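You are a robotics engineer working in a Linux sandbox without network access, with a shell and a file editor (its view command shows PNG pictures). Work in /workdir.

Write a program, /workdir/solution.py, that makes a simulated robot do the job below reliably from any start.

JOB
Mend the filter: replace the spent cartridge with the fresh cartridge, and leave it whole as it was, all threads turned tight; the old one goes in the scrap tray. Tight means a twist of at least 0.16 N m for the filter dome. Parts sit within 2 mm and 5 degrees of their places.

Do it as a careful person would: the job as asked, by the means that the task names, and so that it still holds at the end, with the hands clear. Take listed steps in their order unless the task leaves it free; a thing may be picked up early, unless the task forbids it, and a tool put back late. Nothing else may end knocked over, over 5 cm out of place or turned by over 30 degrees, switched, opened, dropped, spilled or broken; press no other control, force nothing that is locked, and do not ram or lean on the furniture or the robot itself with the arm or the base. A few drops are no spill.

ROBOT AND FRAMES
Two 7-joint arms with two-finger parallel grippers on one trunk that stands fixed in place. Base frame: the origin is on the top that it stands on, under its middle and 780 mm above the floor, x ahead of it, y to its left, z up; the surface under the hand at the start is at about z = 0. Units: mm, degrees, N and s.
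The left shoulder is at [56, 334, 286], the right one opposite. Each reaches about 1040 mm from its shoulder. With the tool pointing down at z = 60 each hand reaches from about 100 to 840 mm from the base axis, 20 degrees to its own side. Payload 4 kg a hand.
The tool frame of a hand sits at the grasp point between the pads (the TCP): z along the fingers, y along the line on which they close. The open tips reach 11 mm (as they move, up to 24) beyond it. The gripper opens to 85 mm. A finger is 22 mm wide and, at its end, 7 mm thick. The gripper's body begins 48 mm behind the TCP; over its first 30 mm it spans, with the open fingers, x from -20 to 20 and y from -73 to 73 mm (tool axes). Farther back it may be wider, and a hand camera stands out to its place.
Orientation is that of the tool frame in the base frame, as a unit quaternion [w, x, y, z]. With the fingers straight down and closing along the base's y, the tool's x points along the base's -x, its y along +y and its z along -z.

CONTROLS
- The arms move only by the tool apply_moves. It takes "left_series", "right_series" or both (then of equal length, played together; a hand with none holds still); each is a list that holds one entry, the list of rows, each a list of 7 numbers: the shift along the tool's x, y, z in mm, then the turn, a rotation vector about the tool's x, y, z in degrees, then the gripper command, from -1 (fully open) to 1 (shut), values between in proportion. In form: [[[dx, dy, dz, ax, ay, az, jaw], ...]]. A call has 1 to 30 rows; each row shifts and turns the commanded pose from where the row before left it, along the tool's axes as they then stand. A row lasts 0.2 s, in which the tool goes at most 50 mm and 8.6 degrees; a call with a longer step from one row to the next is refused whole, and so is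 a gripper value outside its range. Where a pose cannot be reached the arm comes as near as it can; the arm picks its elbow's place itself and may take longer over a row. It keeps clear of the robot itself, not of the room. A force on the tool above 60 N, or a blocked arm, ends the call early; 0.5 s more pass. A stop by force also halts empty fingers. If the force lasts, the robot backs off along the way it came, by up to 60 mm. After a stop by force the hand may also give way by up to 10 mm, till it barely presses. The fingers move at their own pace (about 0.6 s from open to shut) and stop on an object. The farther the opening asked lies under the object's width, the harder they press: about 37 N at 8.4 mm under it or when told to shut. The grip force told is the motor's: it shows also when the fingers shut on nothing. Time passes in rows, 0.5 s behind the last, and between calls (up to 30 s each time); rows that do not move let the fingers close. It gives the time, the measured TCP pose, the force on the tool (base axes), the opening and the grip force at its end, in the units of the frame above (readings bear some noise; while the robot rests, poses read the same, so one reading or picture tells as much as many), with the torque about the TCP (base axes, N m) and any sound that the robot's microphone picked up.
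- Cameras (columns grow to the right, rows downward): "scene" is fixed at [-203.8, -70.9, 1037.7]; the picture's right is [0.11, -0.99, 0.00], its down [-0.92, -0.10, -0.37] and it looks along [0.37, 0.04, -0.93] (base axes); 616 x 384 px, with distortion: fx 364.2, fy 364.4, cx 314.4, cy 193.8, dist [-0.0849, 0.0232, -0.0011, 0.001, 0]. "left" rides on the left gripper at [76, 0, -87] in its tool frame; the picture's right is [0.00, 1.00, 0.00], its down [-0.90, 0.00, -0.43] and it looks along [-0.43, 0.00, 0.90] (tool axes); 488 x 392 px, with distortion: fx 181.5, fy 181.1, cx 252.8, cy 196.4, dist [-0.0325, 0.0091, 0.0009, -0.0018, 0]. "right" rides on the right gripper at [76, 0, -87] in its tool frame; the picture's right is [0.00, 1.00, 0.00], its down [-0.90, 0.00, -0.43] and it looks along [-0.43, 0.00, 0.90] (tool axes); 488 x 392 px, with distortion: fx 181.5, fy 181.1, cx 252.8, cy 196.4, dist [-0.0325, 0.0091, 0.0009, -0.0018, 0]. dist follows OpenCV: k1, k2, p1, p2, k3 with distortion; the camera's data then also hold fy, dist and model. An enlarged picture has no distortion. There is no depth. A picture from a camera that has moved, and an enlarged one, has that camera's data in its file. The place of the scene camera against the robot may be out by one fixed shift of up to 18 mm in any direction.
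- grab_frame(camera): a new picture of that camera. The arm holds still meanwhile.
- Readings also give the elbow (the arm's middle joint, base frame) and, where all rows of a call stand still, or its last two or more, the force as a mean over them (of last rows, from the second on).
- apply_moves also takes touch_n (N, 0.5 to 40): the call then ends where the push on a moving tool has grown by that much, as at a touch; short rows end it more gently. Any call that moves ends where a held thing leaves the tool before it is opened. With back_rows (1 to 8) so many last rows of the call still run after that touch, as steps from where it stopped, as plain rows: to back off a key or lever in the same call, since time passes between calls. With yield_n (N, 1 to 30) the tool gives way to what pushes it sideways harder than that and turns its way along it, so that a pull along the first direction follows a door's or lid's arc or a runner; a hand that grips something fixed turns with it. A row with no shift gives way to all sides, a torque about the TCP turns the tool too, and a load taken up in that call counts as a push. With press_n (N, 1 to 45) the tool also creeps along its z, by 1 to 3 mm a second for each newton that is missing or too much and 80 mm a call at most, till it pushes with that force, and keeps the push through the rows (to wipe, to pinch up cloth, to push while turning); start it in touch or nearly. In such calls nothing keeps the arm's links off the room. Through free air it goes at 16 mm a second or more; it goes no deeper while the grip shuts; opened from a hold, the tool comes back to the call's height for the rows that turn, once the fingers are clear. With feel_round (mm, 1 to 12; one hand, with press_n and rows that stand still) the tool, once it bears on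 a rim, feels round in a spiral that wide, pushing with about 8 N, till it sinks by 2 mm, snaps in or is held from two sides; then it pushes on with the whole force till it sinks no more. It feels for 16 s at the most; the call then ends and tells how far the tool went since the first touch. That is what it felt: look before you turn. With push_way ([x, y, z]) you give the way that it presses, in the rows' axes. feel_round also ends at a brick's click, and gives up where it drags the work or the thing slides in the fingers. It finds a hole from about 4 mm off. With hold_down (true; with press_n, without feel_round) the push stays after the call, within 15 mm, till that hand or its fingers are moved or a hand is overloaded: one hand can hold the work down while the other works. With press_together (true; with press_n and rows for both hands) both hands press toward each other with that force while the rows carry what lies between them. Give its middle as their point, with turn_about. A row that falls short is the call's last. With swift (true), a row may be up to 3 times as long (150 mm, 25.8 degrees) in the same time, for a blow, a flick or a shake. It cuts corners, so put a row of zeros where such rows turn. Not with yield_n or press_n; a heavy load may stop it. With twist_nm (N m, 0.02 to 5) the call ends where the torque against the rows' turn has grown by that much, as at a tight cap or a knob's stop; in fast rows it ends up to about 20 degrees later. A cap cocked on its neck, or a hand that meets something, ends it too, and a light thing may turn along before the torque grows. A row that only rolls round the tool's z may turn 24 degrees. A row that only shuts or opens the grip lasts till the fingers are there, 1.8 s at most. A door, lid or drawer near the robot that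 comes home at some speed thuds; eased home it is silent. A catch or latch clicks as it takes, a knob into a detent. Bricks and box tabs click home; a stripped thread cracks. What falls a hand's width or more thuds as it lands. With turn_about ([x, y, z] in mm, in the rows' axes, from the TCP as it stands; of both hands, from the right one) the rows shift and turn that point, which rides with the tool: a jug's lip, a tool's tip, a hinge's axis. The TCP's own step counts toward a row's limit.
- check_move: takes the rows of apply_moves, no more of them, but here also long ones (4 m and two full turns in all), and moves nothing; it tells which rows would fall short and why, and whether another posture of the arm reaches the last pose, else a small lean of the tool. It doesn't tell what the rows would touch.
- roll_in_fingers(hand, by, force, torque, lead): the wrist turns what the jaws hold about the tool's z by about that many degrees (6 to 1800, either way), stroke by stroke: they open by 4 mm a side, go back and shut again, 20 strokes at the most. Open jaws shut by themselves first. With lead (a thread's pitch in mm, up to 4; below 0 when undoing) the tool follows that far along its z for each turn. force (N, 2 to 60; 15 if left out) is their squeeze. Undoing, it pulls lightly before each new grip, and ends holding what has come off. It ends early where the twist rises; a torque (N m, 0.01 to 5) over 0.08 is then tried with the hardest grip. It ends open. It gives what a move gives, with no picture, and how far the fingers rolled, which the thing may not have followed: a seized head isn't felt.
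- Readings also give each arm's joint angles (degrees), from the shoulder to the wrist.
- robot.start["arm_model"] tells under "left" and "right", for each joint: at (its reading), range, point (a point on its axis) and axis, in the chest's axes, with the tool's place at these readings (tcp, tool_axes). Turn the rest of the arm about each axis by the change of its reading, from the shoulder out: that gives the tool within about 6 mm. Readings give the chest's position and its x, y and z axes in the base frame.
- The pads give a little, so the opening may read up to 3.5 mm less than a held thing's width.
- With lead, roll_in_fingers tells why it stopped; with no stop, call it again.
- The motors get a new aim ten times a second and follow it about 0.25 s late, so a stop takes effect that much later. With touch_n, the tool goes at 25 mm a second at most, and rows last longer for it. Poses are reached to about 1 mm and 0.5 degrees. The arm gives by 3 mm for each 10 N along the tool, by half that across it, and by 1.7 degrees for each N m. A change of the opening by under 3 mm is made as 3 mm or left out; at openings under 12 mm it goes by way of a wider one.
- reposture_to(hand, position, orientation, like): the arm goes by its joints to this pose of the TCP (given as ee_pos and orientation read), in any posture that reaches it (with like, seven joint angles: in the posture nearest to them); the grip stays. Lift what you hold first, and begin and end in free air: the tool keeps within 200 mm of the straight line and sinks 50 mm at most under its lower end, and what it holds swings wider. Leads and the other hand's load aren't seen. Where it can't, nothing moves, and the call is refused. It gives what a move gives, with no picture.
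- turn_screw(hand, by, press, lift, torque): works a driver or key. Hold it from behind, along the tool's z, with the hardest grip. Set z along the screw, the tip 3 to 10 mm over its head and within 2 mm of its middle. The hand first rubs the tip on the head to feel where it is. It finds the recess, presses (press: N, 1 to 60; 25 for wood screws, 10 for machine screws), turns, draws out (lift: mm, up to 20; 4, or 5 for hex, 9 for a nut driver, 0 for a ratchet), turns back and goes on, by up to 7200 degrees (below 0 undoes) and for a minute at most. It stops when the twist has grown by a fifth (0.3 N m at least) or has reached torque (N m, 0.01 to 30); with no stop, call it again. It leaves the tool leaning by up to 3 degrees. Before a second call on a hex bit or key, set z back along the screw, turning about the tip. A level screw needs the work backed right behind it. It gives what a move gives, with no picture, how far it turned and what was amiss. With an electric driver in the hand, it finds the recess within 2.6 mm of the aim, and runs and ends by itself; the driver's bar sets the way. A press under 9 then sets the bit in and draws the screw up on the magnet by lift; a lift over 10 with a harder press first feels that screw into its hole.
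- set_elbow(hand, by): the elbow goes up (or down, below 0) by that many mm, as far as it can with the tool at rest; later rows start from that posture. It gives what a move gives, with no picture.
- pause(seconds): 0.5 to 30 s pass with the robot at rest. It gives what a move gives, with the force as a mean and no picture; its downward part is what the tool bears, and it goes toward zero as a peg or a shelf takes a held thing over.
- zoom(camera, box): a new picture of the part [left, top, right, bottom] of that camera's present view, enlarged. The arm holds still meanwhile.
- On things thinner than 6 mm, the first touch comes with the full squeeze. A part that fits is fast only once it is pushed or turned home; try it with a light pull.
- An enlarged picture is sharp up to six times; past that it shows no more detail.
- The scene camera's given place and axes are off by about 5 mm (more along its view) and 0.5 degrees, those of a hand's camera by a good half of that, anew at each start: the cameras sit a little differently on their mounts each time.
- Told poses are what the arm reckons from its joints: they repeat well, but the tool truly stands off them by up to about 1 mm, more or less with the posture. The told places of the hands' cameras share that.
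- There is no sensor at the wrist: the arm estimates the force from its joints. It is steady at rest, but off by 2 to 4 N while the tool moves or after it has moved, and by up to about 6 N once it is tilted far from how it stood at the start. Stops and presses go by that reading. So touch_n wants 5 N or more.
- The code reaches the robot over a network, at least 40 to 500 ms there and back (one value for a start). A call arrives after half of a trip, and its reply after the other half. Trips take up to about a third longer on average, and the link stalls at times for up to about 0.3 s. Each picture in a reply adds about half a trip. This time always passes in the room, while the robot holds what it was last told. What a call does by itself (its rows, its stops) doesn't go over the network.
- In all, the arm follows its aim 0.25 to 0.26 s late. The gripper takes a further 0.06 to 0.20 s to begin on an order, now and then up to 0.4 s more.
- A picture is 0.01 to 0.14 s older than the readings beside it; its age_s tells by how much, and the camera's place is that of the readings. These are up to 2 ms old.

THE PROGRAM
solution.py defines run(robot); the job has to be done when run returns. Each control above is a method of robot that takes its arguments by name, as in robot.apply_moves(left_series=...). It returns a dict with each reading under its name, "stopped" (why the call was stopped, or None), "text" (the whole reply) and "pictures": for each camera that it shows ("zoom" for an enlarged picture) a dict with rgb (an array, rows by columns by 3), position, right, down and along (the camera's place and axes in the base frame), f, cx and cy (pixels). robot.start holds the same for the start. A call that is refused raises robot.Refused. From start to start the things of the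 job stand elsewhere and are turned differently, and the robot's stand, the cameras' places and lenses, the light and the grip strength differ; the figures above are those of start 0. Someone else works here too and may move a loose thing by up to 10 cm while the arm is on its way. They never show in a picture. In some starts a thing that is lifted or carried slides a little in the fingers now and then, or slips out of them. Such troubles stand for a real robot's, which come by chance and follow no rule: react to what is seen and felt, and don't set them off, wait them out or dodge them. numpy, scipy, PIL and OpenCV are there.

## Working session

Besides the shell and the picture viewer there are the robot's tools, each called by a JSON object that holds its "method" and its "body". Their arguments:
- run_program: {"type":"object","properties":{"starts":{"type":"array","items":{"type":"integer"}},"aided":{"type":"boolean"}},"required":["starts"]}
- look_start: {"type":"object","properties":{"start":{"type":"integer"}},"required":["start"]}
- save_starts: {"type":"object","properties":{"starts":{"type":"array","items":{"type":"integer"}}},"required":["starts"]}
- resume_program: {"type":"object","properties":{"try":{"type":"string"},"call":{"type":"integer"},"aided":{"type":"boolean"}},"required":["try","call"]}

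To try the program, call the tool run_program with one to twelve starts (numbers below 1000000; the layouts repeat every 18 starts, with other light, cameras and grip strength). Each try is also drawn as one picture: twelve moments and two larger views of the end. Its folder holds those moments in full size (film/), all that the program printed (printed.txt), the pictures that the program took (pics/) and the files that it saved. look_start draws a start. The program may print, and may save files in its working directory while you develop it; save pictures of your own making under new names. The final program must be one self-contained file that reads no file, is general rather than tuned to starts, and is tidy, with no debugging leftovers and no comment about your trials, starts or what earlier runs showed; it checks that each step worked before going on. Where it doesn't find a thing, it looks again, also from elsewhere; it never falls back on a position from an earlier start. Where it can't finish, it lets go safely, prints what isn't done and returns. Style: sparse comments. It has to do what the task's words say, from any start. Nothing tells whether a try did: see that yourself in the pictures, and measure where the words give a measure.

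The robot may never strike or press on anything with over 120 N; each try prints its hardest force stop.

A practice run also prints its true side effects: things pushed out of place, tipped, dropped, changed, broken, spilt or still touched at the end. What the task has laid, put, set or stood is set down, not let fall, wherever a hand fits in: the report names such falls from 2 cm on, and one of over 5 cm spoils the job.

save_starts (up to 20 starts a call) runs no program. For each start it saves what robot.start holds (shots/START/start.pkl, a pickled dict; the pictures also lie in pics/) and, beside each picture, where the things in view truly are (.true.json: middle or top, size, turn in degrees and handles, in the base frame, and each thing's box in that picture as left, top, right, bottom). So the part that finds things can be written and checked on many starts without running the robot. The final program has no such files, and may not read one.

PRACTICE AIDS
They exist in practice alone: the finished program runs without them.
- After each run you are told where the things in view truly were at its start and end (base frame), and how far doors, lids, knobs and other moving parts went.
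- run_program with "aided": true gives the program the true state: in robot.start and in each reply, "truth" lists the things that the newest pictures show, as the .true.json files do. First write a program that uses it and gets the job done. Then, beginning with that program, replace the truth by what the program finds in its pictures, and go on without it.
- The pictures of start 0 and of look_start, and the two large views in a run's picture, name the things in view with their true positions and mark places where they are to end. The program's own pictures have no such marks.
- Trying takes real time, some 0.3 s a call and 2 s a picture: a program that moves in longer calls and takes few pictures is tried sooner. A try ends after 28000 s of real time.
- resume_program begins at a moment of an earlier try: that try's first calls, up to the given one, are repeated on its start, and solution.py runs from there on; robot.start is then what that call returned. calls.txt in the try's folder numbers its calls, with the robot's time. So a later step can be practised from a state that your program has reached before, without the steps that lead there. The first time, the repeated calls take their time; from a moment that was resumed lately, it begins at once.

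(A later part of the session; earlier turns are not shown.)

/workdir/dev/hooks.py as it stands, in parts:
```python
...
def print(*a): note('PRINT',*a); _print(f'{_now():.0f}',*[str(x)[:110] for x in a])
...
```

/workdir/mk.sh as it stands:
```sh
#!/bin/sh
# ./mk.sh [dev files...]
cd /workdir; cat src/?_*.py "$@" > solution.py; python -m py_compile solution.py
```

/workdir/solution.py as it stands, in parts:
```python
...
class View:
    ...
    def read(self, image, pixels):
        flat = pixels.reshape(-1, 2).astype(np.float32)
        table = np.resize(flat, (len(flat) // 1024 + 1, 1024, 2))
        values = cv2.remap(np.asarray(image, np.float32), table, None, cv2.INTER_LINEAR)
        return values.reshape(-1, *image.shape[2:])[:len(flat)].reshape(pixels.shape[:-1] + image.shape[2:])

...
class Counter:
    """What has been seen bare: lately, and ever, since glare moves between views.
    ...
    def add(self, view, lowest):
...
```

```bash
cd /workdir && cat src/e_bench.py
```

```text
# ---- room to move ----

SEAT, TRAY, ASIDE, CLEAR = 'seat', 'tray', 'aside', 'clear'  # aside stands a part up, clear lays it as it lay
SLACK = 16  # the fingers open this much wider than what they take
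DOUBT = 3000  # a plan of this cost is a last resort

# upright cylinders (x, y, radius, bottom, top): the counter and the robot's own trunk
FIXTURES = ([(0, 0, 5000, -100, 0), (0, 0, 50, 0, 95), (20, 0, 35, 95, 118), (54, 12, 17, 95, 118), (54, -12, 17, 95, 118),
             (60, 330, 55, 0, 600), (60, -330, 55, 0, 600), (56, 334, 75, 190, 400), (56, -334, 75, 190, 400)]
            + [(14 - .238 * z, 0, 34, z - 20, z + 20) for z in range(135, 700, 40)])


def hand_balls(opening):
    """The hand as balls (x, y, z, radius) in the tool's frame."""
    balls = [(80, 0, -100, 28), (45, 0, -115, 28), (0, 0, -85, 38), (0, 0, -130, 42),
             (0, 0, -185, 50), (0, 0, -245, 50), (0, 0, -310, 60)]
    for side in (-1, 1):
        balls += [(0, side * (opening / 2 + 1), 14, 9), (0, side * (opening / 2 + 4), -10, 11),
                  (0, side * (opening / 2 + 12), -36, 15), (0, side * (36 + .2 * opening), -62, 22)]
    return np.array(balls, float)


def clearances(poses, balls, posts):
    """For each pose and ball, the gap to the nearest post, and the ball's place."""
    centres = poses[:, None, :3] + balls[:, :3] @ axes(poses).transpose(0, 2, 1)
    beside = np.linalg.norm(centres[..., None, :2] - posts[:, :2], axis=-1) - posts[:, 2]
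    beyond = np.maximum(centres[..., 2:] - posts[:, 4], posts[:, 3] - centres[..., 2:])
    gaps = np.hypot(beside.clip(0), beyond.clip(0)) + np.maximum(beside, beyond).clip(max=0)
    return gaps.min(-1) - balls[:, 3], centres


def cheapest(options):
    return sorted((option for option in options if option[0] < np.inf), key=lambda option: option[0])


class Bench:
    """What is known to stand where, and the ways for a hand among it. stack is what sits on the base."""

    def __init__(self):
        self.parts = self.dome, self.screen, self.spent, self.fresh = make_parts()
        self.base, self.tray, self.counter = Base(self.dome), Tray(), Counter()
        self.stack, self.blocked = [self.spent, self.screen, self.dome], []

    def posts(self, without=None):
        posts, base = [], self.base
        if base.centre is not None:
            posts += [(*(base.centre + s * level(base.yaw))[:2], r, 0, base.PLATE)
                      for s, r in ((-72, 12), (-40, 36), (0, 32), (40, 36), (72, 12))]
            posts.append((*base.centre[:2], 22, 0, base.NECK))
        if self.tray.known:
            posts += [(*point, 4, 0, self.tray.RIM) for point in self.tray.rim()]
        for part in self.parts:
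            for h in np.linspace(0, part.height, 4) if part.known and part is not without else ():
                x, y, z = part.foot + h * part.axis
                posts.append((x, y, part.radius, 0, z + part.radius * np.hypot(*part.axis[:2])))
        return np.array(posts + FIXTURES, float)

    def gaps(self, poses, balls, part):
        """The clearances, with a leaning hand also kept off low clutter and away from anything bulky."""
        gaps, centres = clearances(poses, balls, self.posts(part))
        bottom = centres[..., 2] - balls[:, 3]
        unknown = np.minimum(np.maximum(self.counter.room(centres, 'bulky') - balls[:, 3], bottom - 200), bottom - 34)
        return np.where((np.abs(poses[:, 4:5]) > 5) & (balls[:, 3] > 20), np.minimum(gaps, unknown), gaps), centres

    def raised(self, pose, load):
        """The pose lifted until its load is clear of all that it stands in, even if it should slide a little."""
        foot, axis = load.at(pose)
        posts = self.posts(load.part)[:-len(FIXTURES)]
        under = np.linalg.norm(posts[:, :2] - (foot + axis * load.part.height / 2)[:2], axis=-1) < posts[:, 2] + load.part.radius
        return shifted(pose, UP * max(posts[under, 4].max(initial=self.base.PLATE) + 30 - load.bottom(pose), 0))

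    def routes(self, arm, start, goal, load):
        """Ways up, over and down that clear everything, the lowest first, and last one that turns high over the filter."""
        balls = np.vstack([hand_balls(load.width), load.balls()]) if load else hand_balls(85)
        part = load and load.part
        at_ends = self.gaps(np.array([start, goal]), balls, part)[0].min(0) - 2
        sinking = np.where(np.arange(len(balls)) < len(hand_balls(0)), 0, 10)

        def clear(poses, margin=12):
            path = np.vstack([np.linspace(a, b, 20) for a, b in zip(poses, poses[1:])])
            need = np.minimum(at_ends, margin + sinking)
            return arm.suits(path[5:-5]).all() and (self.gaps(path, balls, part)[0] > need).all()

        def way_out(end):
            top = plumb(self.base.centre + [30, 0, 0], 260, end[5])
            for margin, rise, ahead, inward, lean in product((12, 5), (0, 40, 80), (0, 40, 80, -20), (.3, .5), (1, 0)):
                middle = (end + [ahead, (top[1] - end[1]) * inward, rise, 0, 0, 0]) * [1, 1, 1, lean, lean, 1]
                if clear([end, middle, top], margin):
                    return [middle, top]
            return None

        ways = product(range(0, 220, 20), (0, 50, 100, 170), (False, True), (.5, 0, 1))
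        for rise, detour, sloped, turned in sorted(ways, key=lambda way: way[0] + .6 * way[1]):
            a, b = (np.r_[end[:2], rise + (end[2] if sloped else max(start[2], goal[2])), end[3:]] for end in (start, goal))
            middle = a + (b - a) * np.repeat([.5, turned], 3) + [detour, 0, 0, 0, 0, 0]
            if clear([a, middle, b]):
                yield [a, middle, b, goal] if detour or turned != .5 else [a, b, goal]
        if self.base.known and (out := way_out(start)) and (back := way_out(goal)) and clear([out[1], back[1]]):
            yield out + back[::-1] + [goal]

    def costs(self, arm, poses, opening, part):
        """How awkward each pose is: crowded, over clutter, leaning, facing the trunk or near the wrist's end."""
        balls = hand_balls(opening)
        gaps, centres = self.gaps(poses, balls, part)
        low = (1 - (centres[..., 2] - balls[:, 3]) / 260).clip(0)
        clutter = (.1 + .4 * (balls[:, 3] > 25) * low ** 2) * low * (balls[:, 3] + 10 - self.counter.room(centres)).clip(0)
        cost = ((20 - gaps).clip(0) ** 2 / 4 + clutter).sum(-1)
        cost += poses[:, 4] ** 2 / 40 - 3 * (level(poses[:, 5]) * unit(poses[:, :3] * [1, 1, 0])).sum(-1)
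        cost += 2 * ((poses[:, 5] - arm.facing(poses[:, :3].mean(0))) / 150) ** 4
        return np.where((gaps.min(-1) > -3) & arm.suits(poses), cost, np.inf)

    def stroke(self, arm):
        """The headings between which this arm can turn the dome, or None."""
        headings = arm.headings(self.base.centre)
        z = self.base.SEAL + self.dome.hold + self.dome.reach
        costs = self.costs(arm, np.array([plumb(self.base.centre, z, h) for h in headings]), 60, self.dome)
        for n in (18, 9):
            cost, k = min((costs[k:k + n].sum() + costs[k + n] / 100, k) for k in range(len(costs) - n))
            if cost < np.inf:
                return headings[k], headings[k + n]
        return None

    def grasps(self, arm, part, goal):
        """Ways to take hold of the part: (cost, pose, load)."""
        angle, facing = part.rest_tilt(part.axis), arm.facing(part.foot)
        hold, reach, width, slant = part.hold, part.reach, part.width, 180 if angle else 31
        if part is self.screen:  # it is taken by its knob, or by its rim when it has to be righted
            hold, reach, width, slant = (8, 9, 2 * part.radius, 180) if angle and goal != SEAT else (hold, reach, width, 16)
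        headings = facing + wrap(bearing(part.axis) - facing + np.array([0, 180])) if angle % 180 else arm.headings(part.foot)
        holds = [(0, hold, width, pitch, heading) for heading, pitch in product(headings, range(-60, 61, 15))]
        for askew in range(30, 360, 30) if angle % 180 and goal in (TRAY, CLEAR) else ():  # it may shift in these grips
            across = level(bearing(part.axis) + askew + 90)
            width = 2 * max(part.extent(part.axis, way) - part.height / 2 * part.axis @ way for way in (across, -across))
            if askew != 180 and width + SLACK < 87:
                holds.append((150 * (askew % 90 > 0), part.height / 2, width, 0, facing + wrap(bearing(part.axis) + askew - facing)))
        options = []
        for cost, hold, width, pitch, heading in holds:
            pose = np.r_[part.foot + hold * part.axis, 0, pitch, heading]
            along = axes(pose)[:, 2]
            pose = backed(shifted(pose, -reach * along), part.floor + 2 - 24 * along[2] + 11 * np.hypot(*along[:2]))
            load = Load(part, width, part.foot, part.axis, pose)
            if goal != SEAT:
                load.last_tilt = np.sign(load.slant) * part.tilts.get(angle, 0) if goal == ASIDE else load.slant + pitch
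            if abs(load.last_pitch) < 65 and abs(load.slant) <= slant:
                cost += self.costs(arm, pose[None], width + SLACK, part)[0] + self.doubt(part, pose, width + SLACK)
                options.append((cost, pose, load))
        return cheapest(options)

    def doubt(self, part, grasp, opening):
        """The cost of a grasp that is like one that failed, or has a fingertip low over something else."""
        cost = DOUBT * sum(1 + (abs(grasp[4] - old[4]) < 20) for old in part.fumbled
                           if apart(grasp, old) < 15 and abs(wrap(2 * (grasp[5] - old[5]))) < 50)
        tips = grasp[:3] + np.array([[0, side * (opening / 2 + 2), 14] for side in (-1, 1)]) @ axes(grasp).T
        if tips[0, 2] < 28 and part.floor < 2 and part.rest_tilt(part.axis):
            cost += DOUBT * np.sum((1 - self.counter.room(tips, 'ground') / 10).clip(0) ** 2)
        return cost

    def sites(self, load, goal):
        """Where the load can be set down: (cost, point)."""
        part = load.part
        if goal == SEAT:
            return [(0, self.base.at(self.base.SEATS[len(self.stack)]))]
        if goal == TRAY:
            cells = lattice(self.tray.centre + UP * self.tray.FLOOR, 22, 11).reshape(-1, 3)
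            return [(apart(cell, self.tray.centre) / 5, cell) for cell in cells if self.tray.holds(cell, 30)]
        centre, room = self.base.centre, part.radius + (18 if abs(load.last_tilt) > 8 else 8)
        cells = lattice(centre, 200, 10).reshape(-1, 3)
        distance = np.linalg.norm(cells - centre, axis=-1)
        free = (distance > part.radius + 55) & (cells[:, 0] > 50) & (self.counter.room(cells, 'ground') > room)
        cost = distance + 40 * (self.counter.room(cells, 'lately') < room)
        for place in self.blocked + part.laid_at * (goal == CLEAR):
            free &= np.linalg.norm(cells - place, axis=-1) > 35
        for other in self.parts:
            if other.known and other is not part and other not in self.stack:
                gap = np.linalg.norm((cells - other.middle)[:, :2], axis=-1) - part.radius - other.radius
                free &= gap > 40 + other.height / 2 * np.hypot(*other.axis[:2])
                cost += (80 - gap).clip(0)
        return cheapest(zip(cost[free] / 2, cells[free]))[:25]

    def retaking(self, arm, load, poses):
        """The cost of taking a part again, with a hand that leans over its top, once it is laid down at each pose."""
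        tops, facing, costs = np.array([bearing(load.at(pose)[1]) for pose in poses]), arm.facing(poses[0, :3]), []
        for pitch, back in ((30, 0), (-45, 180)):
            grasps = np.c_[poses[:, :4], np.full(len(poses), pitch), facing + wrap(tops + back - facing)]
            hovers = np.array([backed(grasp, grasp[2] + 60) for grasp in grasps])
            costs.append(np.where(arm.suits(hovers), self.costs(arm, grasps, 2 * load.part.radius + SLACK, load.part), np.inf))
        return np.minimum(*costs)

    def placings(self, arm, load, goal):
        """Ways to set the load down: (cost, site, pose)."""
        options = []
        for cost, site in self.sites(load, goal):
            poses = np.array([load.resting(site, heading) for heading in arm.headings(site)])
            cost += self.costs(arm, poses, load.width + SLACK, load.part)
            if abs(load.last_tilt) > 8:
                gaps, centres = clearances(poses, load.balls(), self.posts(load.part)[:-len(FIXTURES)])
                cost += (8 - gaps.min(-1)).clip(0) ** 2
                if goal != TRAY:
                    cost += self.retaking(arm, load, poses) + 5 * (12 - self.counter.room(centres).min(-1)).clip(0)
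            options += zip(cost, [site] * len(poses), poses)
        return cheapest(options)

    def plans(self, arm, part, goal):
        """Ways to bring the part to its goal: (cost, grasp, load, pose at the goal)."""
        plans, placings = [], {}
        for cost, grasp, load in self.grasps(arm, part, goal):
            kind = round(load.last_pitch), round(load.last_tilt), load.width
            if kind not in placings:
                placings[kind] = self.placings(arm, load, goal)
            plans += [(cost + more, grasp, load, rest) for more, _, rest in placings[kind][:1]]
        return cheapest(plans)

    def hover(self, grasp, part):
        """Where the hand waits before a grasp, with the part in its view."""
        return backed(grasp, part.foot[2] + part.extent(part.axis, UP) + 55)

    def in_tray(self, part):
        return part.known and self.tray.holds(part.middle, 10) and part.floor < self.tray.RIM / 2
```

```bash
cd /workdir && cat src/f_job.py
```

```text
# ---- the job ----

LOOKOUTS = [(130, 0, 300, 0), (130, -110, 270, 50), (130, 110, 270, -50), (170, -60, 250, -70), (170, 60, 250, 70),
            (320, 0, 320, 0), (320, -220, 320, 0), (320, 220, 320, 0)]


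class Job(Bench):
    def __init__(self, robot):
        super().__init__()
        self.arms, self.arm = (Arm(robot, 'right'), Arm(robot, 'left')), None
        self.threaded, self.tight = True, False
        self.home = self.closed_top = self.pivot = self.grip_height = None

    # getting about

    def try_travel(self, goal, *onward):
        """Go to the goal if there is a way there, and from there through the onward poses."""
        arm = self.arm
        for route in islice(self.routes(arm, arm.aim, goal, arm.load), 8):
            if arm.reaches(route + list(onward)):
                for pose in route:
                    if np.abs(pose - arm.aim).max() > 1:
                        arm.go(pose, 20 if arm.load else 35)
                return True
        return False

    def travel(self, goal):
        if not self.try_travel(goal):
            raise Trouble(f'the {self.arm.side} hand has no free way')

    def use(self, arm):
        """Bring one arm in over the work, with the other parked out of its way."""
        if arm is not self.arm:
            if self.arm:
                self.travel(plumb(LOOKOUTS[0], *LOOKOUTS[0][2:]))
            other = self.arms[arm is self.arms[0]]
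            other.swing((450, 470 * other.sign, 380), (-20, 14, 0, 74, 0, 92, 20))
            self.arm = None
            arm.swing((150, 0, 380), (70, 5, 0, 88, 0, 87, -74))
            self.arm = arm
        if not arm.calibrated and self.base.known and self.stroke(arm):
            self.calibrate()

    def each_arm(self):
        return sorted(self.arms, key=lambda arm: arm is not self.arm)

    # looking

    def overview(self):
        view = self.arm.look()
        self.counter.add(view, self.arm.finger_row(view))
        return view

    def overviews(self):
        """Views of the counter, from one place after another."""
        for arm in self.each_arm():
            self.use(arm)
            for x, y, z, heading in LOOKOUTS:
                if self.try_travel(plumb((x, y), z, heading)):
                    yield self.overview()

    def calibrate(self):
        """Find how the camera sits on the hand, from views all round the base."""
        arm, base, views = self.arm, self.base, []
        low, high = self.stroke(arm)
        for z, heading in ((290, low), (185, low), (185, (low + high) / 2), (185, high), (290, high)):
            self.travel(plumb(base.centre, z, heading))
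            views.append(arm.look(base.at(base.PLATE), 85))
        if not base.fit(views, base.centre, 15, arm.told_mount):
            raise Trouble('the filter base is not where it was seen')
        arm.mount, arm.calibrated = views[0].mount, True
        self.restack()

    def find_base(self):
        base = self.base
        for view in self.overviews():
            tried = []
            for _, centre, _ in base.guesses(view, view.tcp * [1, 1, 0], 300, 2.5):
                if len(tried) < 3 and all(apart(centre, other) > 30 for other in tried):
                    tried.append(centre)
                    if base.fit([self.arm.look(centre + UP * base.PLATE, 85)], centre, 8):
                        self.restack()
                        self.tray.find(view, base)
                        return
        raise Trouble('the filter base is not to be seen')

    def check_base(self):
        """Measure the base anew, and tell how far it has moved and turned."""
        base = self.base
        centre, yaw = base.centre, base.yaw
        if not base.fit([self.arm.look(base.at(base.PLATE), 80)], centre, 6):
            raise Trouble('the filter base is not where it was seen')
        self.restack()
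        return apart(base.centre, centre), base.yaw - yaw

    def restack(self):
        for part, z in zip(self.stack, self.base.SEATS):
            part.place(self.base.at(self.base.SEAL if part is self.dome and self.threaded else z))

    def find_tray(self):
        if not any(self.tray.find(view, self.base) for view in self.overviews()):
            raise Trouble('the scrap tray is not to be seen')

    def floors(self, point):
        """The heights at which something may rest near a point."""
        if self.tray.holds(point, 0):
            return (self.tray.FLOOR,)
        return (0., self.base.PLATE, self.base.NECK)[:2 + (apart(point, self.base.centre) < 45)]

    def sight(self, part, foot, axis, seated=False, any_way=False):
        """A close look for the part near a place: the margin, and the foot and axis that fit best."""
        middle = foot + axis * part.height / 2
        view = self.arm.look(middle, .45 * part.height + 22)
        above = self.base.NECK + 1 if seated and part is not self.dome else -np.inf
        angles = [angle for angle in (0, *part.tilts) if angle < 180] if any_way else [part.rest_tilt(axis)]
        bearings = bearing(axis) + (np.arange(0, 360, 10.) if any_way else np.arange(-16, 17, 4.))
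        fits = [(0., foot, axis)]
        for floor, angle in product((foot[2],) if seated else self.floors(middle), angles):
            for _, guess, way in part.guesses(view, middle, 9, 1.2, leaning(angle, bearings), lambda _: (floor,))[:1]:
                score, found, way = part.refine(view, guess, way, (10, .5, .3), above)
                way, = leaning(part.rest_tilt(way), [bearing(way)])
                fits.append((score - .1 * (floor == self.base.NECK), np.r_[found[:2], floor + part.lift(way)], way))
        score, foot, axis = max(fits, key=lambda fit: fit[0])
        if part.bore and not seated and (part.tumbled or tilt(axis) > 45):
            foot, axis = part.right_way(view, foot, axis)
        return part.margin(score, axis), foot, axis

    def sits(self, part, seat):
        """Whether the part is seen standing on a seat of the filter."""
        margin, foot, _ = self.sight(part, seat, UP, seated=True)
        if margin > 0 and apart(foot, seat) < 3.5:
            part.place(foot)
            return True
        return False

    def search(self, part):
        """Find a part that is standing or lying somewhere on the counter."""
        lying = [axis for angle in part.tilts if angle < 180 for axis in leaning(angle, np.arange(0, 360, 15.))]
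        best = -np.inf, None, None
        for k, view in enumerate(self.overviews()):
            for ways in ([UP], lying):
                guesses = part.guesses(view, np.r_[view.tcp[:2], part.radius], 320, 2.5, ways, self.floors)
                for foot, axis in islice(self.distinct(part, view, guesses), 3):
                    margin, foot, axis = self.sight(part, foot, axis, any_way=True)
                    middle = foot + axis * part.height / 2
                    margin -= .1 * sum(apart(middle, place) < 12 for place in part.missed_at)
                    if margin > 0:  # a part that has moved is likelier where the counter was bare before
                        margin -= .1 * (part.foot is not None and self.counter.room(middle) == 0)
                        best = max(best, (margin, foot, axis), key=lambda fit: fit[0])
                if best[0] > .14:
                    return part.place(*best[1:])
            if best[0] > .12 - .03 * k:
                return part.place(*best[1:])
        raise Trouble(f'the {part.name} is not to be seen')

    def distinct(self, part, view, guesses):
        """The guesses that are worth a closer look, and are not a bulky thing, another part or an earlier guess."""
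        taken = []
        guesses = [guess for guess in guesses if self.counter.room(guess[1], 'bulky') > -10 or self.tray.holds(guess[1], 0)]
        for score, foot, axis in guesses:
            if score < max(.45 * part.match[0], .7 * guesses[0][0] - .2):
                return
            ray = foot + axis * part.height / 2 - view.eye
            behind = view.eye - ray * view.eye[2] / ray[2]
            if all(apart(behind, other) > 12 for other in taken) and not any(
                    other.known and other.hides(behind[None], view.eye, other.foot, other.axis, 2)[0] for other in self.parts):
                taken.append(behind)
                yield foot, axis

    def look_in_hand(self, least=0):
        """Correct the load's place in the fingers, where it has slid by more than least."""
        arm, load, part = self.arm, self.arm.load, self.arm.load.part
        foot, axis = load.at(arm.pose)
        view = arm.look(foot + axis * part.height / 2, .3 * part.height + 24)
        above = self.base.NECK + 1 if part is not self.dome and apart(foot, self.base.centre) < 10 else -np.inf
        foot, axis = load.at(arm.pose)
        fits = [part.refine(view, foot + slide * UP, axis, (1.5, 4, 2), above) for slide in (0, 6, -6, -12, -18, -24)]
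        score, found, way = max(fits, key=lambda fit: fit[0])
        shift = found + way * part.hold - foot - axis * part.hold
        if score > .6 * part.match[0] and np.linalg.norm(shift) > least:
            across = shift * [1, 1, 0]
            way = way if way @ axis < np.cos(np.radians(3)) else axis
            held = foot + axis * part.hold + shift - across * (np.linalg.norm(across) < 2)
            load.fix(held - way * part.hold, way, arm.pose)

    def over_filter(self):
        """Put a hand that can turn the dome above the filter, and give the headings of its stroke."""
        for arm in self.each_arm():
            if stroke := self.stroke(arm):
                self.use(arm)
                self.travel(plumb(self.base.centre, 195, np.clip(arm.aim[5], stroke[0] + 40, stroke[1] - 40)))
                self.check_base()
                return stroke
        raise Trouble('neither hand has room to turn the dome')

    def take_stock(self):
        """See what the filter holds after a mishap, from the top down, since each part hides those below it."""
        self.over_filter()
        self.arm.grip(85)
        while not self.threaded:
            for part in ((self.spent, self.fresh), (self.screen,), (self.dome,), ())[len(self.stack)]:
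                if not part.known and self.sits(part, self.base.at(self.base.SEATS[len(self.stack)])):
                    return self.stack.append(part)
            if not self.stack or self.sits(self.stack[-1], self.stack[-1].foot):
                return
            self.stack.pop().known = False

    # carrying

    def plan(self, part, goal):
        """Choose an arm and a grasp. What can't go straight to its goal is first brought to a better place."""
        angle = part.rest_tilt(part.axis)
        goals = [goal] * (goal == TRAY or goal == SEAT and angle < 40) + [ASIDE] + [CLEAR] * (angle > 0 and len(part.laid_at) < 6)
        for doubtful, goal in product((False, True), goals):
            offers = [(arm, [plan for plan in self.plans(arm, part, goal) if (plan[0] > DOUBT) == doubtful]) for arm in self.arms]
            for _, arm, plans in cheapest((plans[0][0] + 8 * (arm is not self.arm), arm, plans) for arm, plans in offers if plans):
                self.use(arm)
                for _, grasp, load, rest in plans[:15]:
                    lifted = self.raised(grasp, load)
                    there = next(self.routes(arm, arm.aim, self.hover(grasp, part), None), None)
                    on = next(self.routes(arm, lifted, self.raised(rest, load), load), None)
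                    if there and on and arm.reaches(there + [grasp, lifted] + on + [rest]):
                        return goal, grasp, load
        part.known = part in self.stack
        raise Trouble(f'neither hand could take the {part.name} where it was')

    def approach(self, part, goal):
        """Bring the open hand over the part, as it is seen from there."""
        for _ in range(3):
            chosen, grasp, load = self.plan(part, goal)
            self.arm.opening = min(load.width + SLACK, 85)
            self.travel(self.hover(grasp, part))
            if part in self.stack:
                self.check_base()
            foot, axis = load.at(grasp)
            margin, found, way = self.sight(part, foot, axis, part in self.stack)
            if margin < 0:
                break
            part.place(found, way)
            if np.linalg.norm(found - foot) < 8:
                grasp[5] += wrap(bearing(way) - bearing(axis)) if part.rest_tilt(way) % 180 else 0
                return chosen, shifted(grasp, found - load.at(grasp)[0]), load
        if part not in self.stack:
            part.lose()
        raise Trouble(f'the {part.name} is not where it was seen')

    def take(self, part, goal):
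        goal, grasp, load = self.approach(part, goal)
        arm, seated = self.arm, part in self.stack
        arm.settle(self.hover(grasp, part))
        met = arm.feel(grasp, 10, 5)
        if not met:
            arm.settle(grasp)
        if met or not part.width - 5 < arm.grip(0) < load.width + 5:
            part.known = seated
            part.fumbled.append(grasp)
            raise Trouble(f'the fingers missed the {part.name}')
        if seated:
            self.stack.pop()
            self.check_base()
        arm.load, part.known = load, False
        arm.go(shifted(arm.aim, 7 * UP), 3)
        if part is self.dome and seated and self.check_base()[0] > 2:
            arm.go(grasp, 3)
            arm.load, self.threaded = None, True
            self.stack.append(part)
            raise Trouble('the dome still holds on to the base')
        return goal

    def lower(self, site, heading, goal):
        """Set the load down by touch; at a seat, feel round for the way in."""
        arm, load = self.arm, self.arm.load
        nudges = [0 * UP] * 2
        if goal == SEAT:
            nudges += [r * level(heading + a + 20 * r) for r in (1.5, 3) for a in (0., 180., 60., 240., 120., 300.)]
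        for nudge in nudges:
            rest = load.resting(site + nudge, heading)
            arm.settle(np.r_[rest[:2], max(arm.aim[2], rest[2] + 22), rest[3:]])
            if arm.aim[2] > rest[2] + 35 and not arm.feel(shifted(rest, 22 * UP), 8, 5):
                arm.settle(arm.aim)
            met = arm.feel(shifted(rest, -10 * UP), 6, 2.5)
            self.look_in_hand()
            height = load.bottom(arm.pose) - site[2]
            # being stopped at the same height in two places means that the load hangs lower than it seems
            if met and (height < 3 + load.part.height / 30 or goal != SEAT and abs(height - load.stuck_at) < 1.5):
                return
            arm.go(shifted(arm.aim, 6 * UP), 6)
        load.stuck_at = height
        if goal in (ASIDE, CLEAR):
            self.blocked.append(site)
        raise Trouble(f'the {load.part.name} did not go down to its place')

    def let_go(self):
        arm, load = self.arm, self.arm.load
        arm.load = None
        arm.grip(min(max(arm.opening, arm['finger_gap'] + SLACK * (arm.opening == 0)), 85))
        if load:
            load.part.place(*load.at(arm.pose))
        with suppress(OutOfReach):
            arm.go(self.hover(arm.aim, load.part) if load else backed(arm.aim, 145), 12)
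            if not load:
                arm.go(plumb(arm.aim, max(arm.aim[2], 195), arm.aim[5]), 12)

    def put(self, goal):
        arm, load, part = self.arm, self.arm.load, self.arm.load.part
        for _ in range(3):
            arm.go(self.raised(arm.aim, load), 10)
            self.look_in_hand(5)
            if self.raised(arm.aim, load)[2] < arm.aim[2] + 4:
                break
        if goal in (ASIDE, CLEAR):
            self.overview()
        for _, site, rest in self.placings(arm, load, goal)[:20]:
            if self.try_travel(self.raised(rest, load), rest, backed(rest, rest[2] + 90)):
                break
        else:
            raise Trouble(f'there is no place for the {part.name}')
        if goal == SEAT:
            self.check_base()
            site = self.base.at(site[2])
        if goal == TRAY:
            view = arm.look(site, 70)
            around = site + 32 * level(rest[5] + np.arange(-70, 71, 10.))
            if view.read(red(view), view.project(around)).mean() < .4:
                self.tray.known = False
                raise Trouble('the scrap tray is not where it was seen')
        self.look_in_hand()
        self.lower(site, rest[5], goal)
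        self.let_go()
        part.laid_at += [site] * (goal == CLEAR)
        if goal == SEAT:
            self.check_base()
            if self.sits(part, self.base.at(site[2])):
                return self.stack.append(part)
        else:
            margin, foot, axis = self.sight(part, part.foot, part.axis)
            if margin > 0:
                return part.place(foot, axis)
        part.known = False
        raise Trouble(f'the {part.name} is not standing where it was put')

    # the thread

    def feel_top(self):
        """The height at which the shut fingers touch the top of the dome."""
        arm = self.arm
        above = plumb(self.base.centre, 178, arm.aim[5])
        arm.grip(0)
        arm.go(above)
        for _ in range(3):
            met = arm.feel(shifted(above, -24 * UP), 7, 2)
            z = arm.pose[2]
            if not met or z < above[2] - 8:
                break
        arm.go(shifted(above, 17 * UP))
        if not met:
            raise Trouble('the dome is not felt on the base')
        return z

    def grip_dome(self, foot, heading):
        """Take a new grip on the dome, whose foot is at the given height."""
        arm, dome = self.arm, self.dome
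        pose = plumb(self.pivot, foot + dome.hold + dome.reach, heading)
        if arm.aim[2] > pose[2] + 30:
            arm.grip(dome.width + SLACK)
            self.travel(np.r_[pose[:2], 195, pose[3:]])
            if arm.feel(pose, 10, 5):
                raise Trouble('the fingers missed the dome')
        else:
            arm.play([plumb(self.pivot, self.grip_height, arm.aim[5])])
            arm.grip(dome.width + 11)
            arm.go(pose)
        arm.settle(pose)
        self.grip_height = pose[2]
        if abs(arm.grip(0) - dome.width) > 5:
            raise Trouble('the fingers missed the dome')

    def twist(self, by, push, **options):
        """Turn the dome while pressing it down by push (mm), so that the loose base stays put.

        Gives how far the hand turned, how far the base did, and whether the twist ended the turn.
        """
        arm, start, lead = self.arm, self.arm.aim[5], self.base.PITCH / 360
        slack = -np.sign(by) if options else 0
        arm.play([plumb(self.pivot, self.grip_height - push, start + slack)] * 2)
        goal = plumb(self.pivot, self.grip_height - push + by * lead, start + by)
        stopped = arm.play(arm.line(goal, 5, 4 if push > 2 else 8), **options)
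        if stopped and not options:
            raise Trouble(stopped)
        self.grip_height += (arm.aim[5] - start) * lead
        return arm.aim[5] - start, self.check_base()[1], stopped

    def realign(self):
        """If the base has turned or shifted, take the weight off it and bring it back by the tight dome."""
        arm, base, (centre, yaw) = self.arm, self.base, self.home
        for _ in range(3):
            if abs(yaw - base.yaw) < 3.5 and apart(centre, base.centre) < 2:
                return
            arm.go(plumb(self.pivot, self.grip_height + 2.5, arm.aim[5]))
            self.pivot, base.centre = self.pivot + centre - base.centre, centre
            arm.go(plumb(self.pivot, self.grip_height + 2.5, arm.aim[5]), 5)
            self.twist(yaw - base.yaw, -2.5)

    def unscrew(self):
        low, high = self.over_filter()
        arm, base = self.arm, self.base
        self.home, self.pivot, self.tight = self.home or (base.centre, base.yaw), base.centre, False
        self.closed_top = self.closed_top or self.feel_top()
        rise, turned, push = base.SEATS[2] - base.SEAL, 0., 4.
        self.grip_dome(base.SEAL, low)
        while turned < 360 * rise / base.PITCH + 175:
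            if arm.aim[5] > high - 5:
                self.grip_dome(base.SEAL + min(turned * base.PITCH / 360, rise), low)
            went, followed, _ = self.twist(min(10 + 2 * turned, 90, high - arm.aim[5]), push)
            if followed > 3:
                self.realign()
                push += 3
                if push > 10:
                    raise Trouble('the dome will not come loose')
            else:
                turned += went
                push = 1.5 if turned > 90 else push
        self.threaded = False
        self.restack()
        self.let_go()

    def screw_on(self):
        """The dome is tight when the base, pressed onto the counter, begins to turn with it."""
        low, high = self.over_filter()
        arm, base = self.arm, self.base
        self.home, self.pivot, self.threaded = self.home or (base.centre, base.yaw), base.centre, True
        turned, probes = 0., 0
        self.grip_dome(base.SEATS[2], high)
        while turned < 1440:
            if arm.aim[5] < low + 5:
                self.grip_dome(max(base.SEATS[2] - turned * base.PITCH / 360, base.SEAL), high)
            if probes:
                went, followed, _ = self.twist(-3.5, 4.5)
                probes -= 1
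                if followed < -1.1:
                    break
            else:
                went, followed, stopped = self.twist(max(-30, low - arm.aim[5]), 4, twist_nm=.2)
                probes = 6 if stopped or followed < -1.1 else 0
            turned -= min(went, -1)
        self.realign()
        self.let_go()
        self.tight = turned < 1440 and self.feel_top() < self.closed_top + 2.5
        if not self.tight:
            self.unscrew()
            self.put(self.take(self.dome, ASIDE))
            raise Trouble('the dome did not run down its thread')

    # the order of work

    def step(self):
        """Do what comes next. True once all is done and seen to be so."""
        order = [self.fresh, self.screen, self.dome]
        lost = [part for part in self.parts if not part.known]
        if not self.base.known:
            self.find_base()
            self.take_stock()
        elif not self.tray.known:
            self.find_tray()
        elif lost:
            self.search(lost[0])
        elif self.stack != order[:len(self.stack)]:
            top = self.stack[-1]
            if self.threaded:
                self.unscrew()
            self.put(self.take(top, TRAY if top is self.spent else ASIDE))
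        elif not self.in_tray(self.spent):
            self.put(self.take(self.spent, TRAY))
        elif self.stack != order:
            self.put(self.take(order[len(self.stack)], SEAT))
        elif not self.tight:
            self.screw_on()
        else:
            self.find_tray()
            margin, foot, axis = self.sight(self.spent, self.spent.foot, self.spent.axis)
            self.spent.foot, self.spent.axis, self.spent.known = foot, axis, margin > -.1
            return self.in_tray(self.spent)
        return False

    def recover(self):
        if self.arm and self.arm.load:
            self.put(ASIDE)
        elif self.arm:
            self.let_go()
        if self.base.known:
            self.take_stock()

    def give_up(self):
        try:
            if self.arm and self.arm.load:
                self.arm.feel(shifted(self.arm.aim, -UP * (self.arm.load.bottom(self.arm.aim) + 10)), 6, 2.5)
            if self.arm:
                self.let_go()
        except Trouble as trouble:
            print(trouble)
        left = [(self.in_tray(self.spent), 'the spent cartridge is not in the tray'),
                (self.fresh in self.stack, 'the fresh cartridge is not in the filter'),
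                (self.fresh in self.stack and self.screen in self.stack, 'the brass screen is not on the fresh cartridge'),
                (self.tight, 'the dome is not screwed back on')]
        print('Not done:', '; '.join(text for done, text in left if not done) or 'the last check')


def run(robot):
    job, troubles, pending = Job(robot), [], False
    for _ in range(60):
        try:
            if pending:
                job.recover()
                pending = False
            if job.step():
                print('Done: the fresh cartridge is in, the dome is tight, and the spent cartridge is in the tray.')
                return
        except Trouble as trouble:
            print(f'Setback: {trouble}')
            troubles, pending = troubles + [str(trouble)], True
            if len(troubles) > 15 or troubles.count(str(trouble)) > 4:
                break
    job.give_up()
```

```bash
cd /workdir && python - <<'E'
p='src/f_job.py'
s=open(p).read()
s=s.replace("""        except Trouble as trouble:
            print(f'Setback: {trouble}')
""","""        except Exception as trouble:  # a fit that breaks down is a setback like any other
            print(f'Setback: {trouble}')
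""")
s=s.replace("""        except Trouble as trouble:
            print(trouble)
        left""","""        except Exception as trouble:
            print(f'While letting go: {trouble}')
        left""")
open(p,'w').write(s)
E
./mk.sh; wc -l solution.py; python -m pyflakes solution.py 2>&1 | head; awk '{print length}' solution.py | sort -n | tail -30 | tr '\n' ' '; grep -n "open(\|pickle\|truth" solution.py; cat dev/hooks.py; cat dev/sum.sh
```

```text
1418 solution.py
python3.13: No module named pyflakes
120 120 121 121 121 122 122 123 123 123 123 123 124 124 124 124 124 125 125 126 127 127 127 129 130 130 130 131 133 133 

# ======== development hooks ========
import pickle, traceback, time as _time
_OUT=open('log.txt','w'); LOG=[]; T={}; _J=[None]; _depth=[0]
np.set_printoptions(suppress=True,linewidth=200)
def _now():
    j=_J[0]; return max(a.reply.get('time_s',0) for a in j.arms) if j else 0
def note(*a): _OUT.write(f'{_now():5.0f} '+'  '*_depth[0]+' '.join(str(x) for x in a)+'\n'); _OUT.flush()
def _f(x):
    if isinstance(x,Part): return x.name.split()[0]
    if isinstance(x,Arm): return x.side
    if isinstance(x,Load): return f'load(slant {x.slant:.0f} foot {np.round(x.foot,1)})'
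    if isinstance(x,(View,)): return 'view'
    if isinstance(x,np.ndarray): return str(np.round(x,2 if np.abs(x).max(initial=0)<=1 else 1).tolist())
    if isinstance(x,(float,np.floating)): return f'{x:.2f}'
    if isinstance(x,(tuple,list)): return '('+', '.join(_f(v) for v in x[:6])+')'
    return str(x)[:60]
def _wrap(cls,name,enter=False,extra=None):
    fn=getattr(cls,name)
    def w(self,*a,**k):
        if enter: note('>',name,*map(_f,a))
        _depth[0]+=1
        try: r=fn(self,*a,**k)
        finally: _depth[0]-=1
        if not enter or r is not None: note('<' if enter else '-',name,*([] if enter else map(_f,a)),'=',_f(r),extra(self,*a) if extra else '')
        return r
    setattr(cls,name,w)
_NAME={'dome':'filter dome','brass screen':'brass screen','spent cartridge':'spent cartridge','fresh cartridge':'fresh cartridge'}
def _true(part):
    t=T.get(_NAME[part.name]); return f"TRUE mid {t['centre']} tilt {t.get('tilt')} foot_z {t['centre'][2]-part.height/2}" if t else ''
for n in ('use','calibrate','find_base','find_tray','search','take_stock','take','put','lower','unscrew','screw_on','recover','realign','let_go','plan','feel_top'):
    if n!='use': _wrap(Job,n,True)
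_wrap(Job,'sight',extra=lambda s,p,*a:_true(p))
_wrap(Job,'check_base',extra=lambda s:f"{s.base.score:.2f} {_f(s.base.centre)} {s.base.yaw:.1f} "+(f"TRUE yaw {T['filter base']['yaw']}" if 'filter base' in T else ''))
_wrap(Job,'look_in_hand',extra=lambda s,*a:f'{_f(s.arm.load)} foot {_f(s.arm.load.at(s.arm.pose)[0])} '+_true(s.arm.load.part))
_wrap(Job,'twist',extra=lambda s,*a:f"z {s.arm.pose[2]:.1f} h {s.arm.pose[5]:.0f} F {s.arm['contact_force'][2]} T {s.arm['wrist_torque'][2]}")
_wrap(Job,'try_travel',extra=lambda s,*a:f"j {s.arm['joint angles'].astype(int).tolist()}")
_wrap(Job,'stroke') if False else None
_wrap(Arm,'swing',extra=lambda s,*a:f"j {s['joint angles'].astype(int).tolist()} {_f(s.pose)}")
_wrap(Arm,'feel',extra=lambda s,*a:f"{_f(s.pose)} F {s['contact_force'].tolist()}")
_wrap(Base,'fit',extra=lambda s,v,*a:f'{getattr(s,"score",0):.2f} mount {_f(v[0].mount)}') if False else None
_ask=Arm.ask
def _ask2(self,control,**k):
    r=_ask(self,control,**k)
    for t in r.get('truth',[]) or []: T[t['name']]=t
    if control=='check_move' and 'fall short' in r['text']: note('check_move:',r['text'][:200].replace('\n',' '))
    if 'out of reach' in r.get('text',''): note('OUT OF REACH',[l for l in r['text'].split('\n') if 'out of reach' in l])
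    if r.get('sound') or 'heard' in r.get('text',''): note('heard',[l for l in r['text'].split('\n') if 'heard' in l])
    if r.get('stopped') and not ('touch_n' in k or 'twist_nm' in k): note('stopped:',r['stopped'][:150])
    return r
Arm.ask=_ask2
_look=Arm.look
def _look2(self,*a,**k):
    v=_look(self,*a,**k); p=dict(v.picture); p['rgb']=cv2.imencode('.png',np.asarray(p['rgb'],np.uint8))[1]
    LOG.append(dict(tag='/'.join(f.name for f in traceback.extract_stack()[:-1] if hasattr(Job,f.name)),side=self.side,pic=p,pose=self.pose,mount=self.mount,truth=dict(T),time=_now(),args=a,
                    load=self.load and (self.load.part.name,*self.load.at(self.pose))))
    return v
Arm.look=_look2
_cal=Job.calibrate
def _cal2(self):
    _cal(self); note('mount',self.arm.side,_f(self.arm.mount-self.arm.told_mount),f'{self.base.score:.2f}',_f(self.base.centre),f'{self.base.yaw:.1f}')
Job.calibrate=_cal2
_init=Job.__init__
def _init2(self,robot): _init(self,robot); _J[0]=self
Job.__init__=_init2
_print=print
def print(*a): note('PRINT',*a); _print(f'{_now():.0f}',*[str(x)[:110] for x in a])
_run=run
def epilogue(job): pass
def run(robot):
    try:
        _run(robot); epilogue(_J[0])
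    except Exception: note(traceback.format_exc()); _print(traceback.format_exc()[-900:])
    pickle.dump(LOG,open('log.pkl','wb'))
#!/bin/sh
for r in /workdir/runs/$1_*; do echo "$(basename $r): $(grep PRINT $r/log.txt | sed -E 's/ +PRINT (Setback: )?/ /; s/^ +//' | cut -c1-70 | tr '\n' ';')"; done
```

```bash
cd /workdir && cat > dev/lint.py <<'E'
import ast,sys,re,collections,builtins,symtable
src=open('/workdir/solution.py').read(); t=ast.parse(src)
loads=collections.Counter(); attr_load=collections.Counter(); attr_store=set()
for n in ast.walk(t):
    if isinstance(n,ast.Name) and isinstance(n.ctx,ast.Load): loads[n.id]+=1
    if isinstance(n,ast.Attribute):
        if isinstance(n.ctx,ast.Load): attr_load[n.attr]+=1
        else: attr_store.add(n.attr)
for n in ast.walk(t):
    if isinstance(n,(ast.FunctionDef,ast.ClassDef)) and not loads[n.name] and not attr_load[n.name] and not n.name.startswith('__'): print('unused def',n.name)
    if isinstance(n,(ast.Import,ast.ImportFrom)):
        for a in n.names:
            if not loads[a.asname or a.name]: print('unused import',a.name)
    if isinstance(n,ast.FunctionDef):
        st={m.id for m in ast.walk(n) if isinstance(m,ast.Name) and isinstance(m.ctx,ast.Store)}|{a.arg for a in n.args.args}
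        ld={m.id for m in ast.walk(n) if isinstance(m,ast.Name) and isinstance(m.ctx,ast.Load)}
        for v in st-ld-{'_','self'}: print('unused local',n.name,v)
    if isinstance(n,ast.ClassDef):
        for m in n.body:
            if isinstance(m,ast.Assign):
                for x in ast.walk(m.targets[0]):
                    if isinstance(x,ast.Name) and not attr_load[x.id]: print('unused const',n.name,x.id)
for a in attr_store:
    if not attr_load[a]: print('unused attr',a)
top=symtable.symtable(src,'s','exec'); g={s.get_name() for s in top.get_symbols() if s.is_assigned() or s.is_imported() or s.is_namespace()}
for v in g:
    if not loads[v] and v!='run': print('unused global',v)
def walk(tb):
    for s in tb.get_symbols():
        if s.is_global() and s.is_referenced() and s.get_name() not in g and not hasattr(builtins,s.get_name()): print('undefined',tb.get_name(),s.get_name())
    for c in tb.get_children(): walk(c)
walk(top)
for i,l in enumerate(src.split('\n'),1):
    if len(l)>120: print(i,len(l),l)
E
python dev/lint.py
```

```text
unused def run
136 124         peak = offsets[best] + (offsets[1] - offsets[0]) * np.clip((c - a) / np.maximum(4 * b - 2 * a - 2 * c, 1e-9), -2, 2)
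242 133                 inner, outer = (view.read(view.hsv, view.project(ring(end, axis, self.bore * s)[0]))[:, 2].mean() for s in (.7, 1.5))
290 125                 feet = view.eye + (cells - view.eye) * (z - view.eye[2]) / (centre[2] - view.eye[2]) - axis * self.height / 2
320 121              [(0, 27), (18, 27), (86, 24.8), (97.5, 7.5), (118, 7.7), (118, 5.1)], glass, 74, 9, 49, {92: 0}, (.42, .3)),
388 122                 return np.concatenate([misfit(v, points[kept], edges, reach, y[3:]) for v, kept, edges in seen] + [prior])
394 121         self.score = min(view.agreement(view.softened(.7), *self.open_outline(view, *seeds[0])[:2])[0] for view in views)
420 123         return self.known and bool(np.all(np.abs((point - self.centre) @ turn([0, 0, self.yaw]))[:2] < self.half - margin))
444 125         sample = seen & (self.ever if self.ever.any() else np.linalg.norm(self.cells[..., :2] - view.tcp[:2], axis=-1) < 200)
466 130         self.maps = dict(ever=depth(self.ever), ground=depth(self.ground), lately=depth(lately), bulky=depth(~cores) - self.BULKY)
525 127         return np.array([[*point, 5] for h in heights for point in ring(self.foot + h * self.axis, self.axis, radius)[0][::4]])
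563 122         drop = np.arccos(np.clip((span ** 2 + 314 ** 2 - 420 ** 2) / (628 * span), -1, 1)) - np.arcsin(wrist[:, 2] / span)
653 124         stopped = self.do('reposture_to', hand=self.side, position=list(point), orientation=[0, 1, 0, 0], like=list(joints))
683 123 FIXTURES = ([(0, 0, 5000, -100, 0), (0, 0, 50, 0, 95), (20, 0, 35, 95, 118), (54, 12, 17, 95, 118), (54, -12, 17, 95, 118),
744 129         under = np.linalg.norm(posts[:, :2] - (foot + axis * load.part.height / 2)[:2], axis=-1) < posts[:, 2] + load.part.radius
748 123         """Ways up, over and down that clear everything, the lowest first, and last one that turns high over the filter."""
769 124             a, b = (np.r_[end[:2], rise + (end[2] if sloped else max(start[2], goal[2])), end[3:]] for end in (start, goal))
781 123         clutter = (.1 + .4 * (balls[:, 3] > 25) * low ** 2) * low * (balls[:, 3] + 10 - self.counter.room(centres)).clip(0)
803 124             hold, reach, width, slant = (8, 9, 2 * part.radius, 180) if angle and goal != SEAT else (hold, reach, width, 16)
804 126         headings = facing + wrap(bearing(part.axis) - facing + np.array([0, 180])) if angle % 180 else arm.headings(part.foot)
808 121             width = 2 * max(part.extent(part.axis, way) - part.height / 2 * part.axis @ way for way in (across, -across))
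810 133                 holds.append((150 * (askew % 90 > 0), part.height / 2, width, 0, facing + wrap(bearing(part.axis) + askew - facing)))
861 127             costs.append(np.where(arm.suits(hovers), self.costs(arm, grasps, 2 * load.part.radius + SLACK, load.part), np.inf))
1054 124         guesses = [guess for guess in guesses if self.counter.room(guess[1], 'bulky') > -10 or self.tray.holds(guess[1], 0)]
1061 127                     other.known and other.hides(behind[None], view.eye, other.foot, other.axis, 2)[0] for other in self.parts):
1108 130         goals = [goal] * (goal == TRAY or goal == SEAT and angle < 40) + [ASIDE] + [CLEAR] * (angle > 0 and len(part.laid_at) < 6)
1110 130             offers = [(arm, [plan for plan in self.plans(arm, part, goal) if (plan[0] > DOUBT) == doubtful]) for arm in self.arms]
1111 131             for _, arm, plans in cheapest((plans[0][0] + 8 * (arm is not self.arm), arm, plans) for arm, plans in offers if plans):
1398 123                 (self.fresh in self.stack and self.screen in self.stack, 'the brass screen is not on the fresh cartridge'),
```

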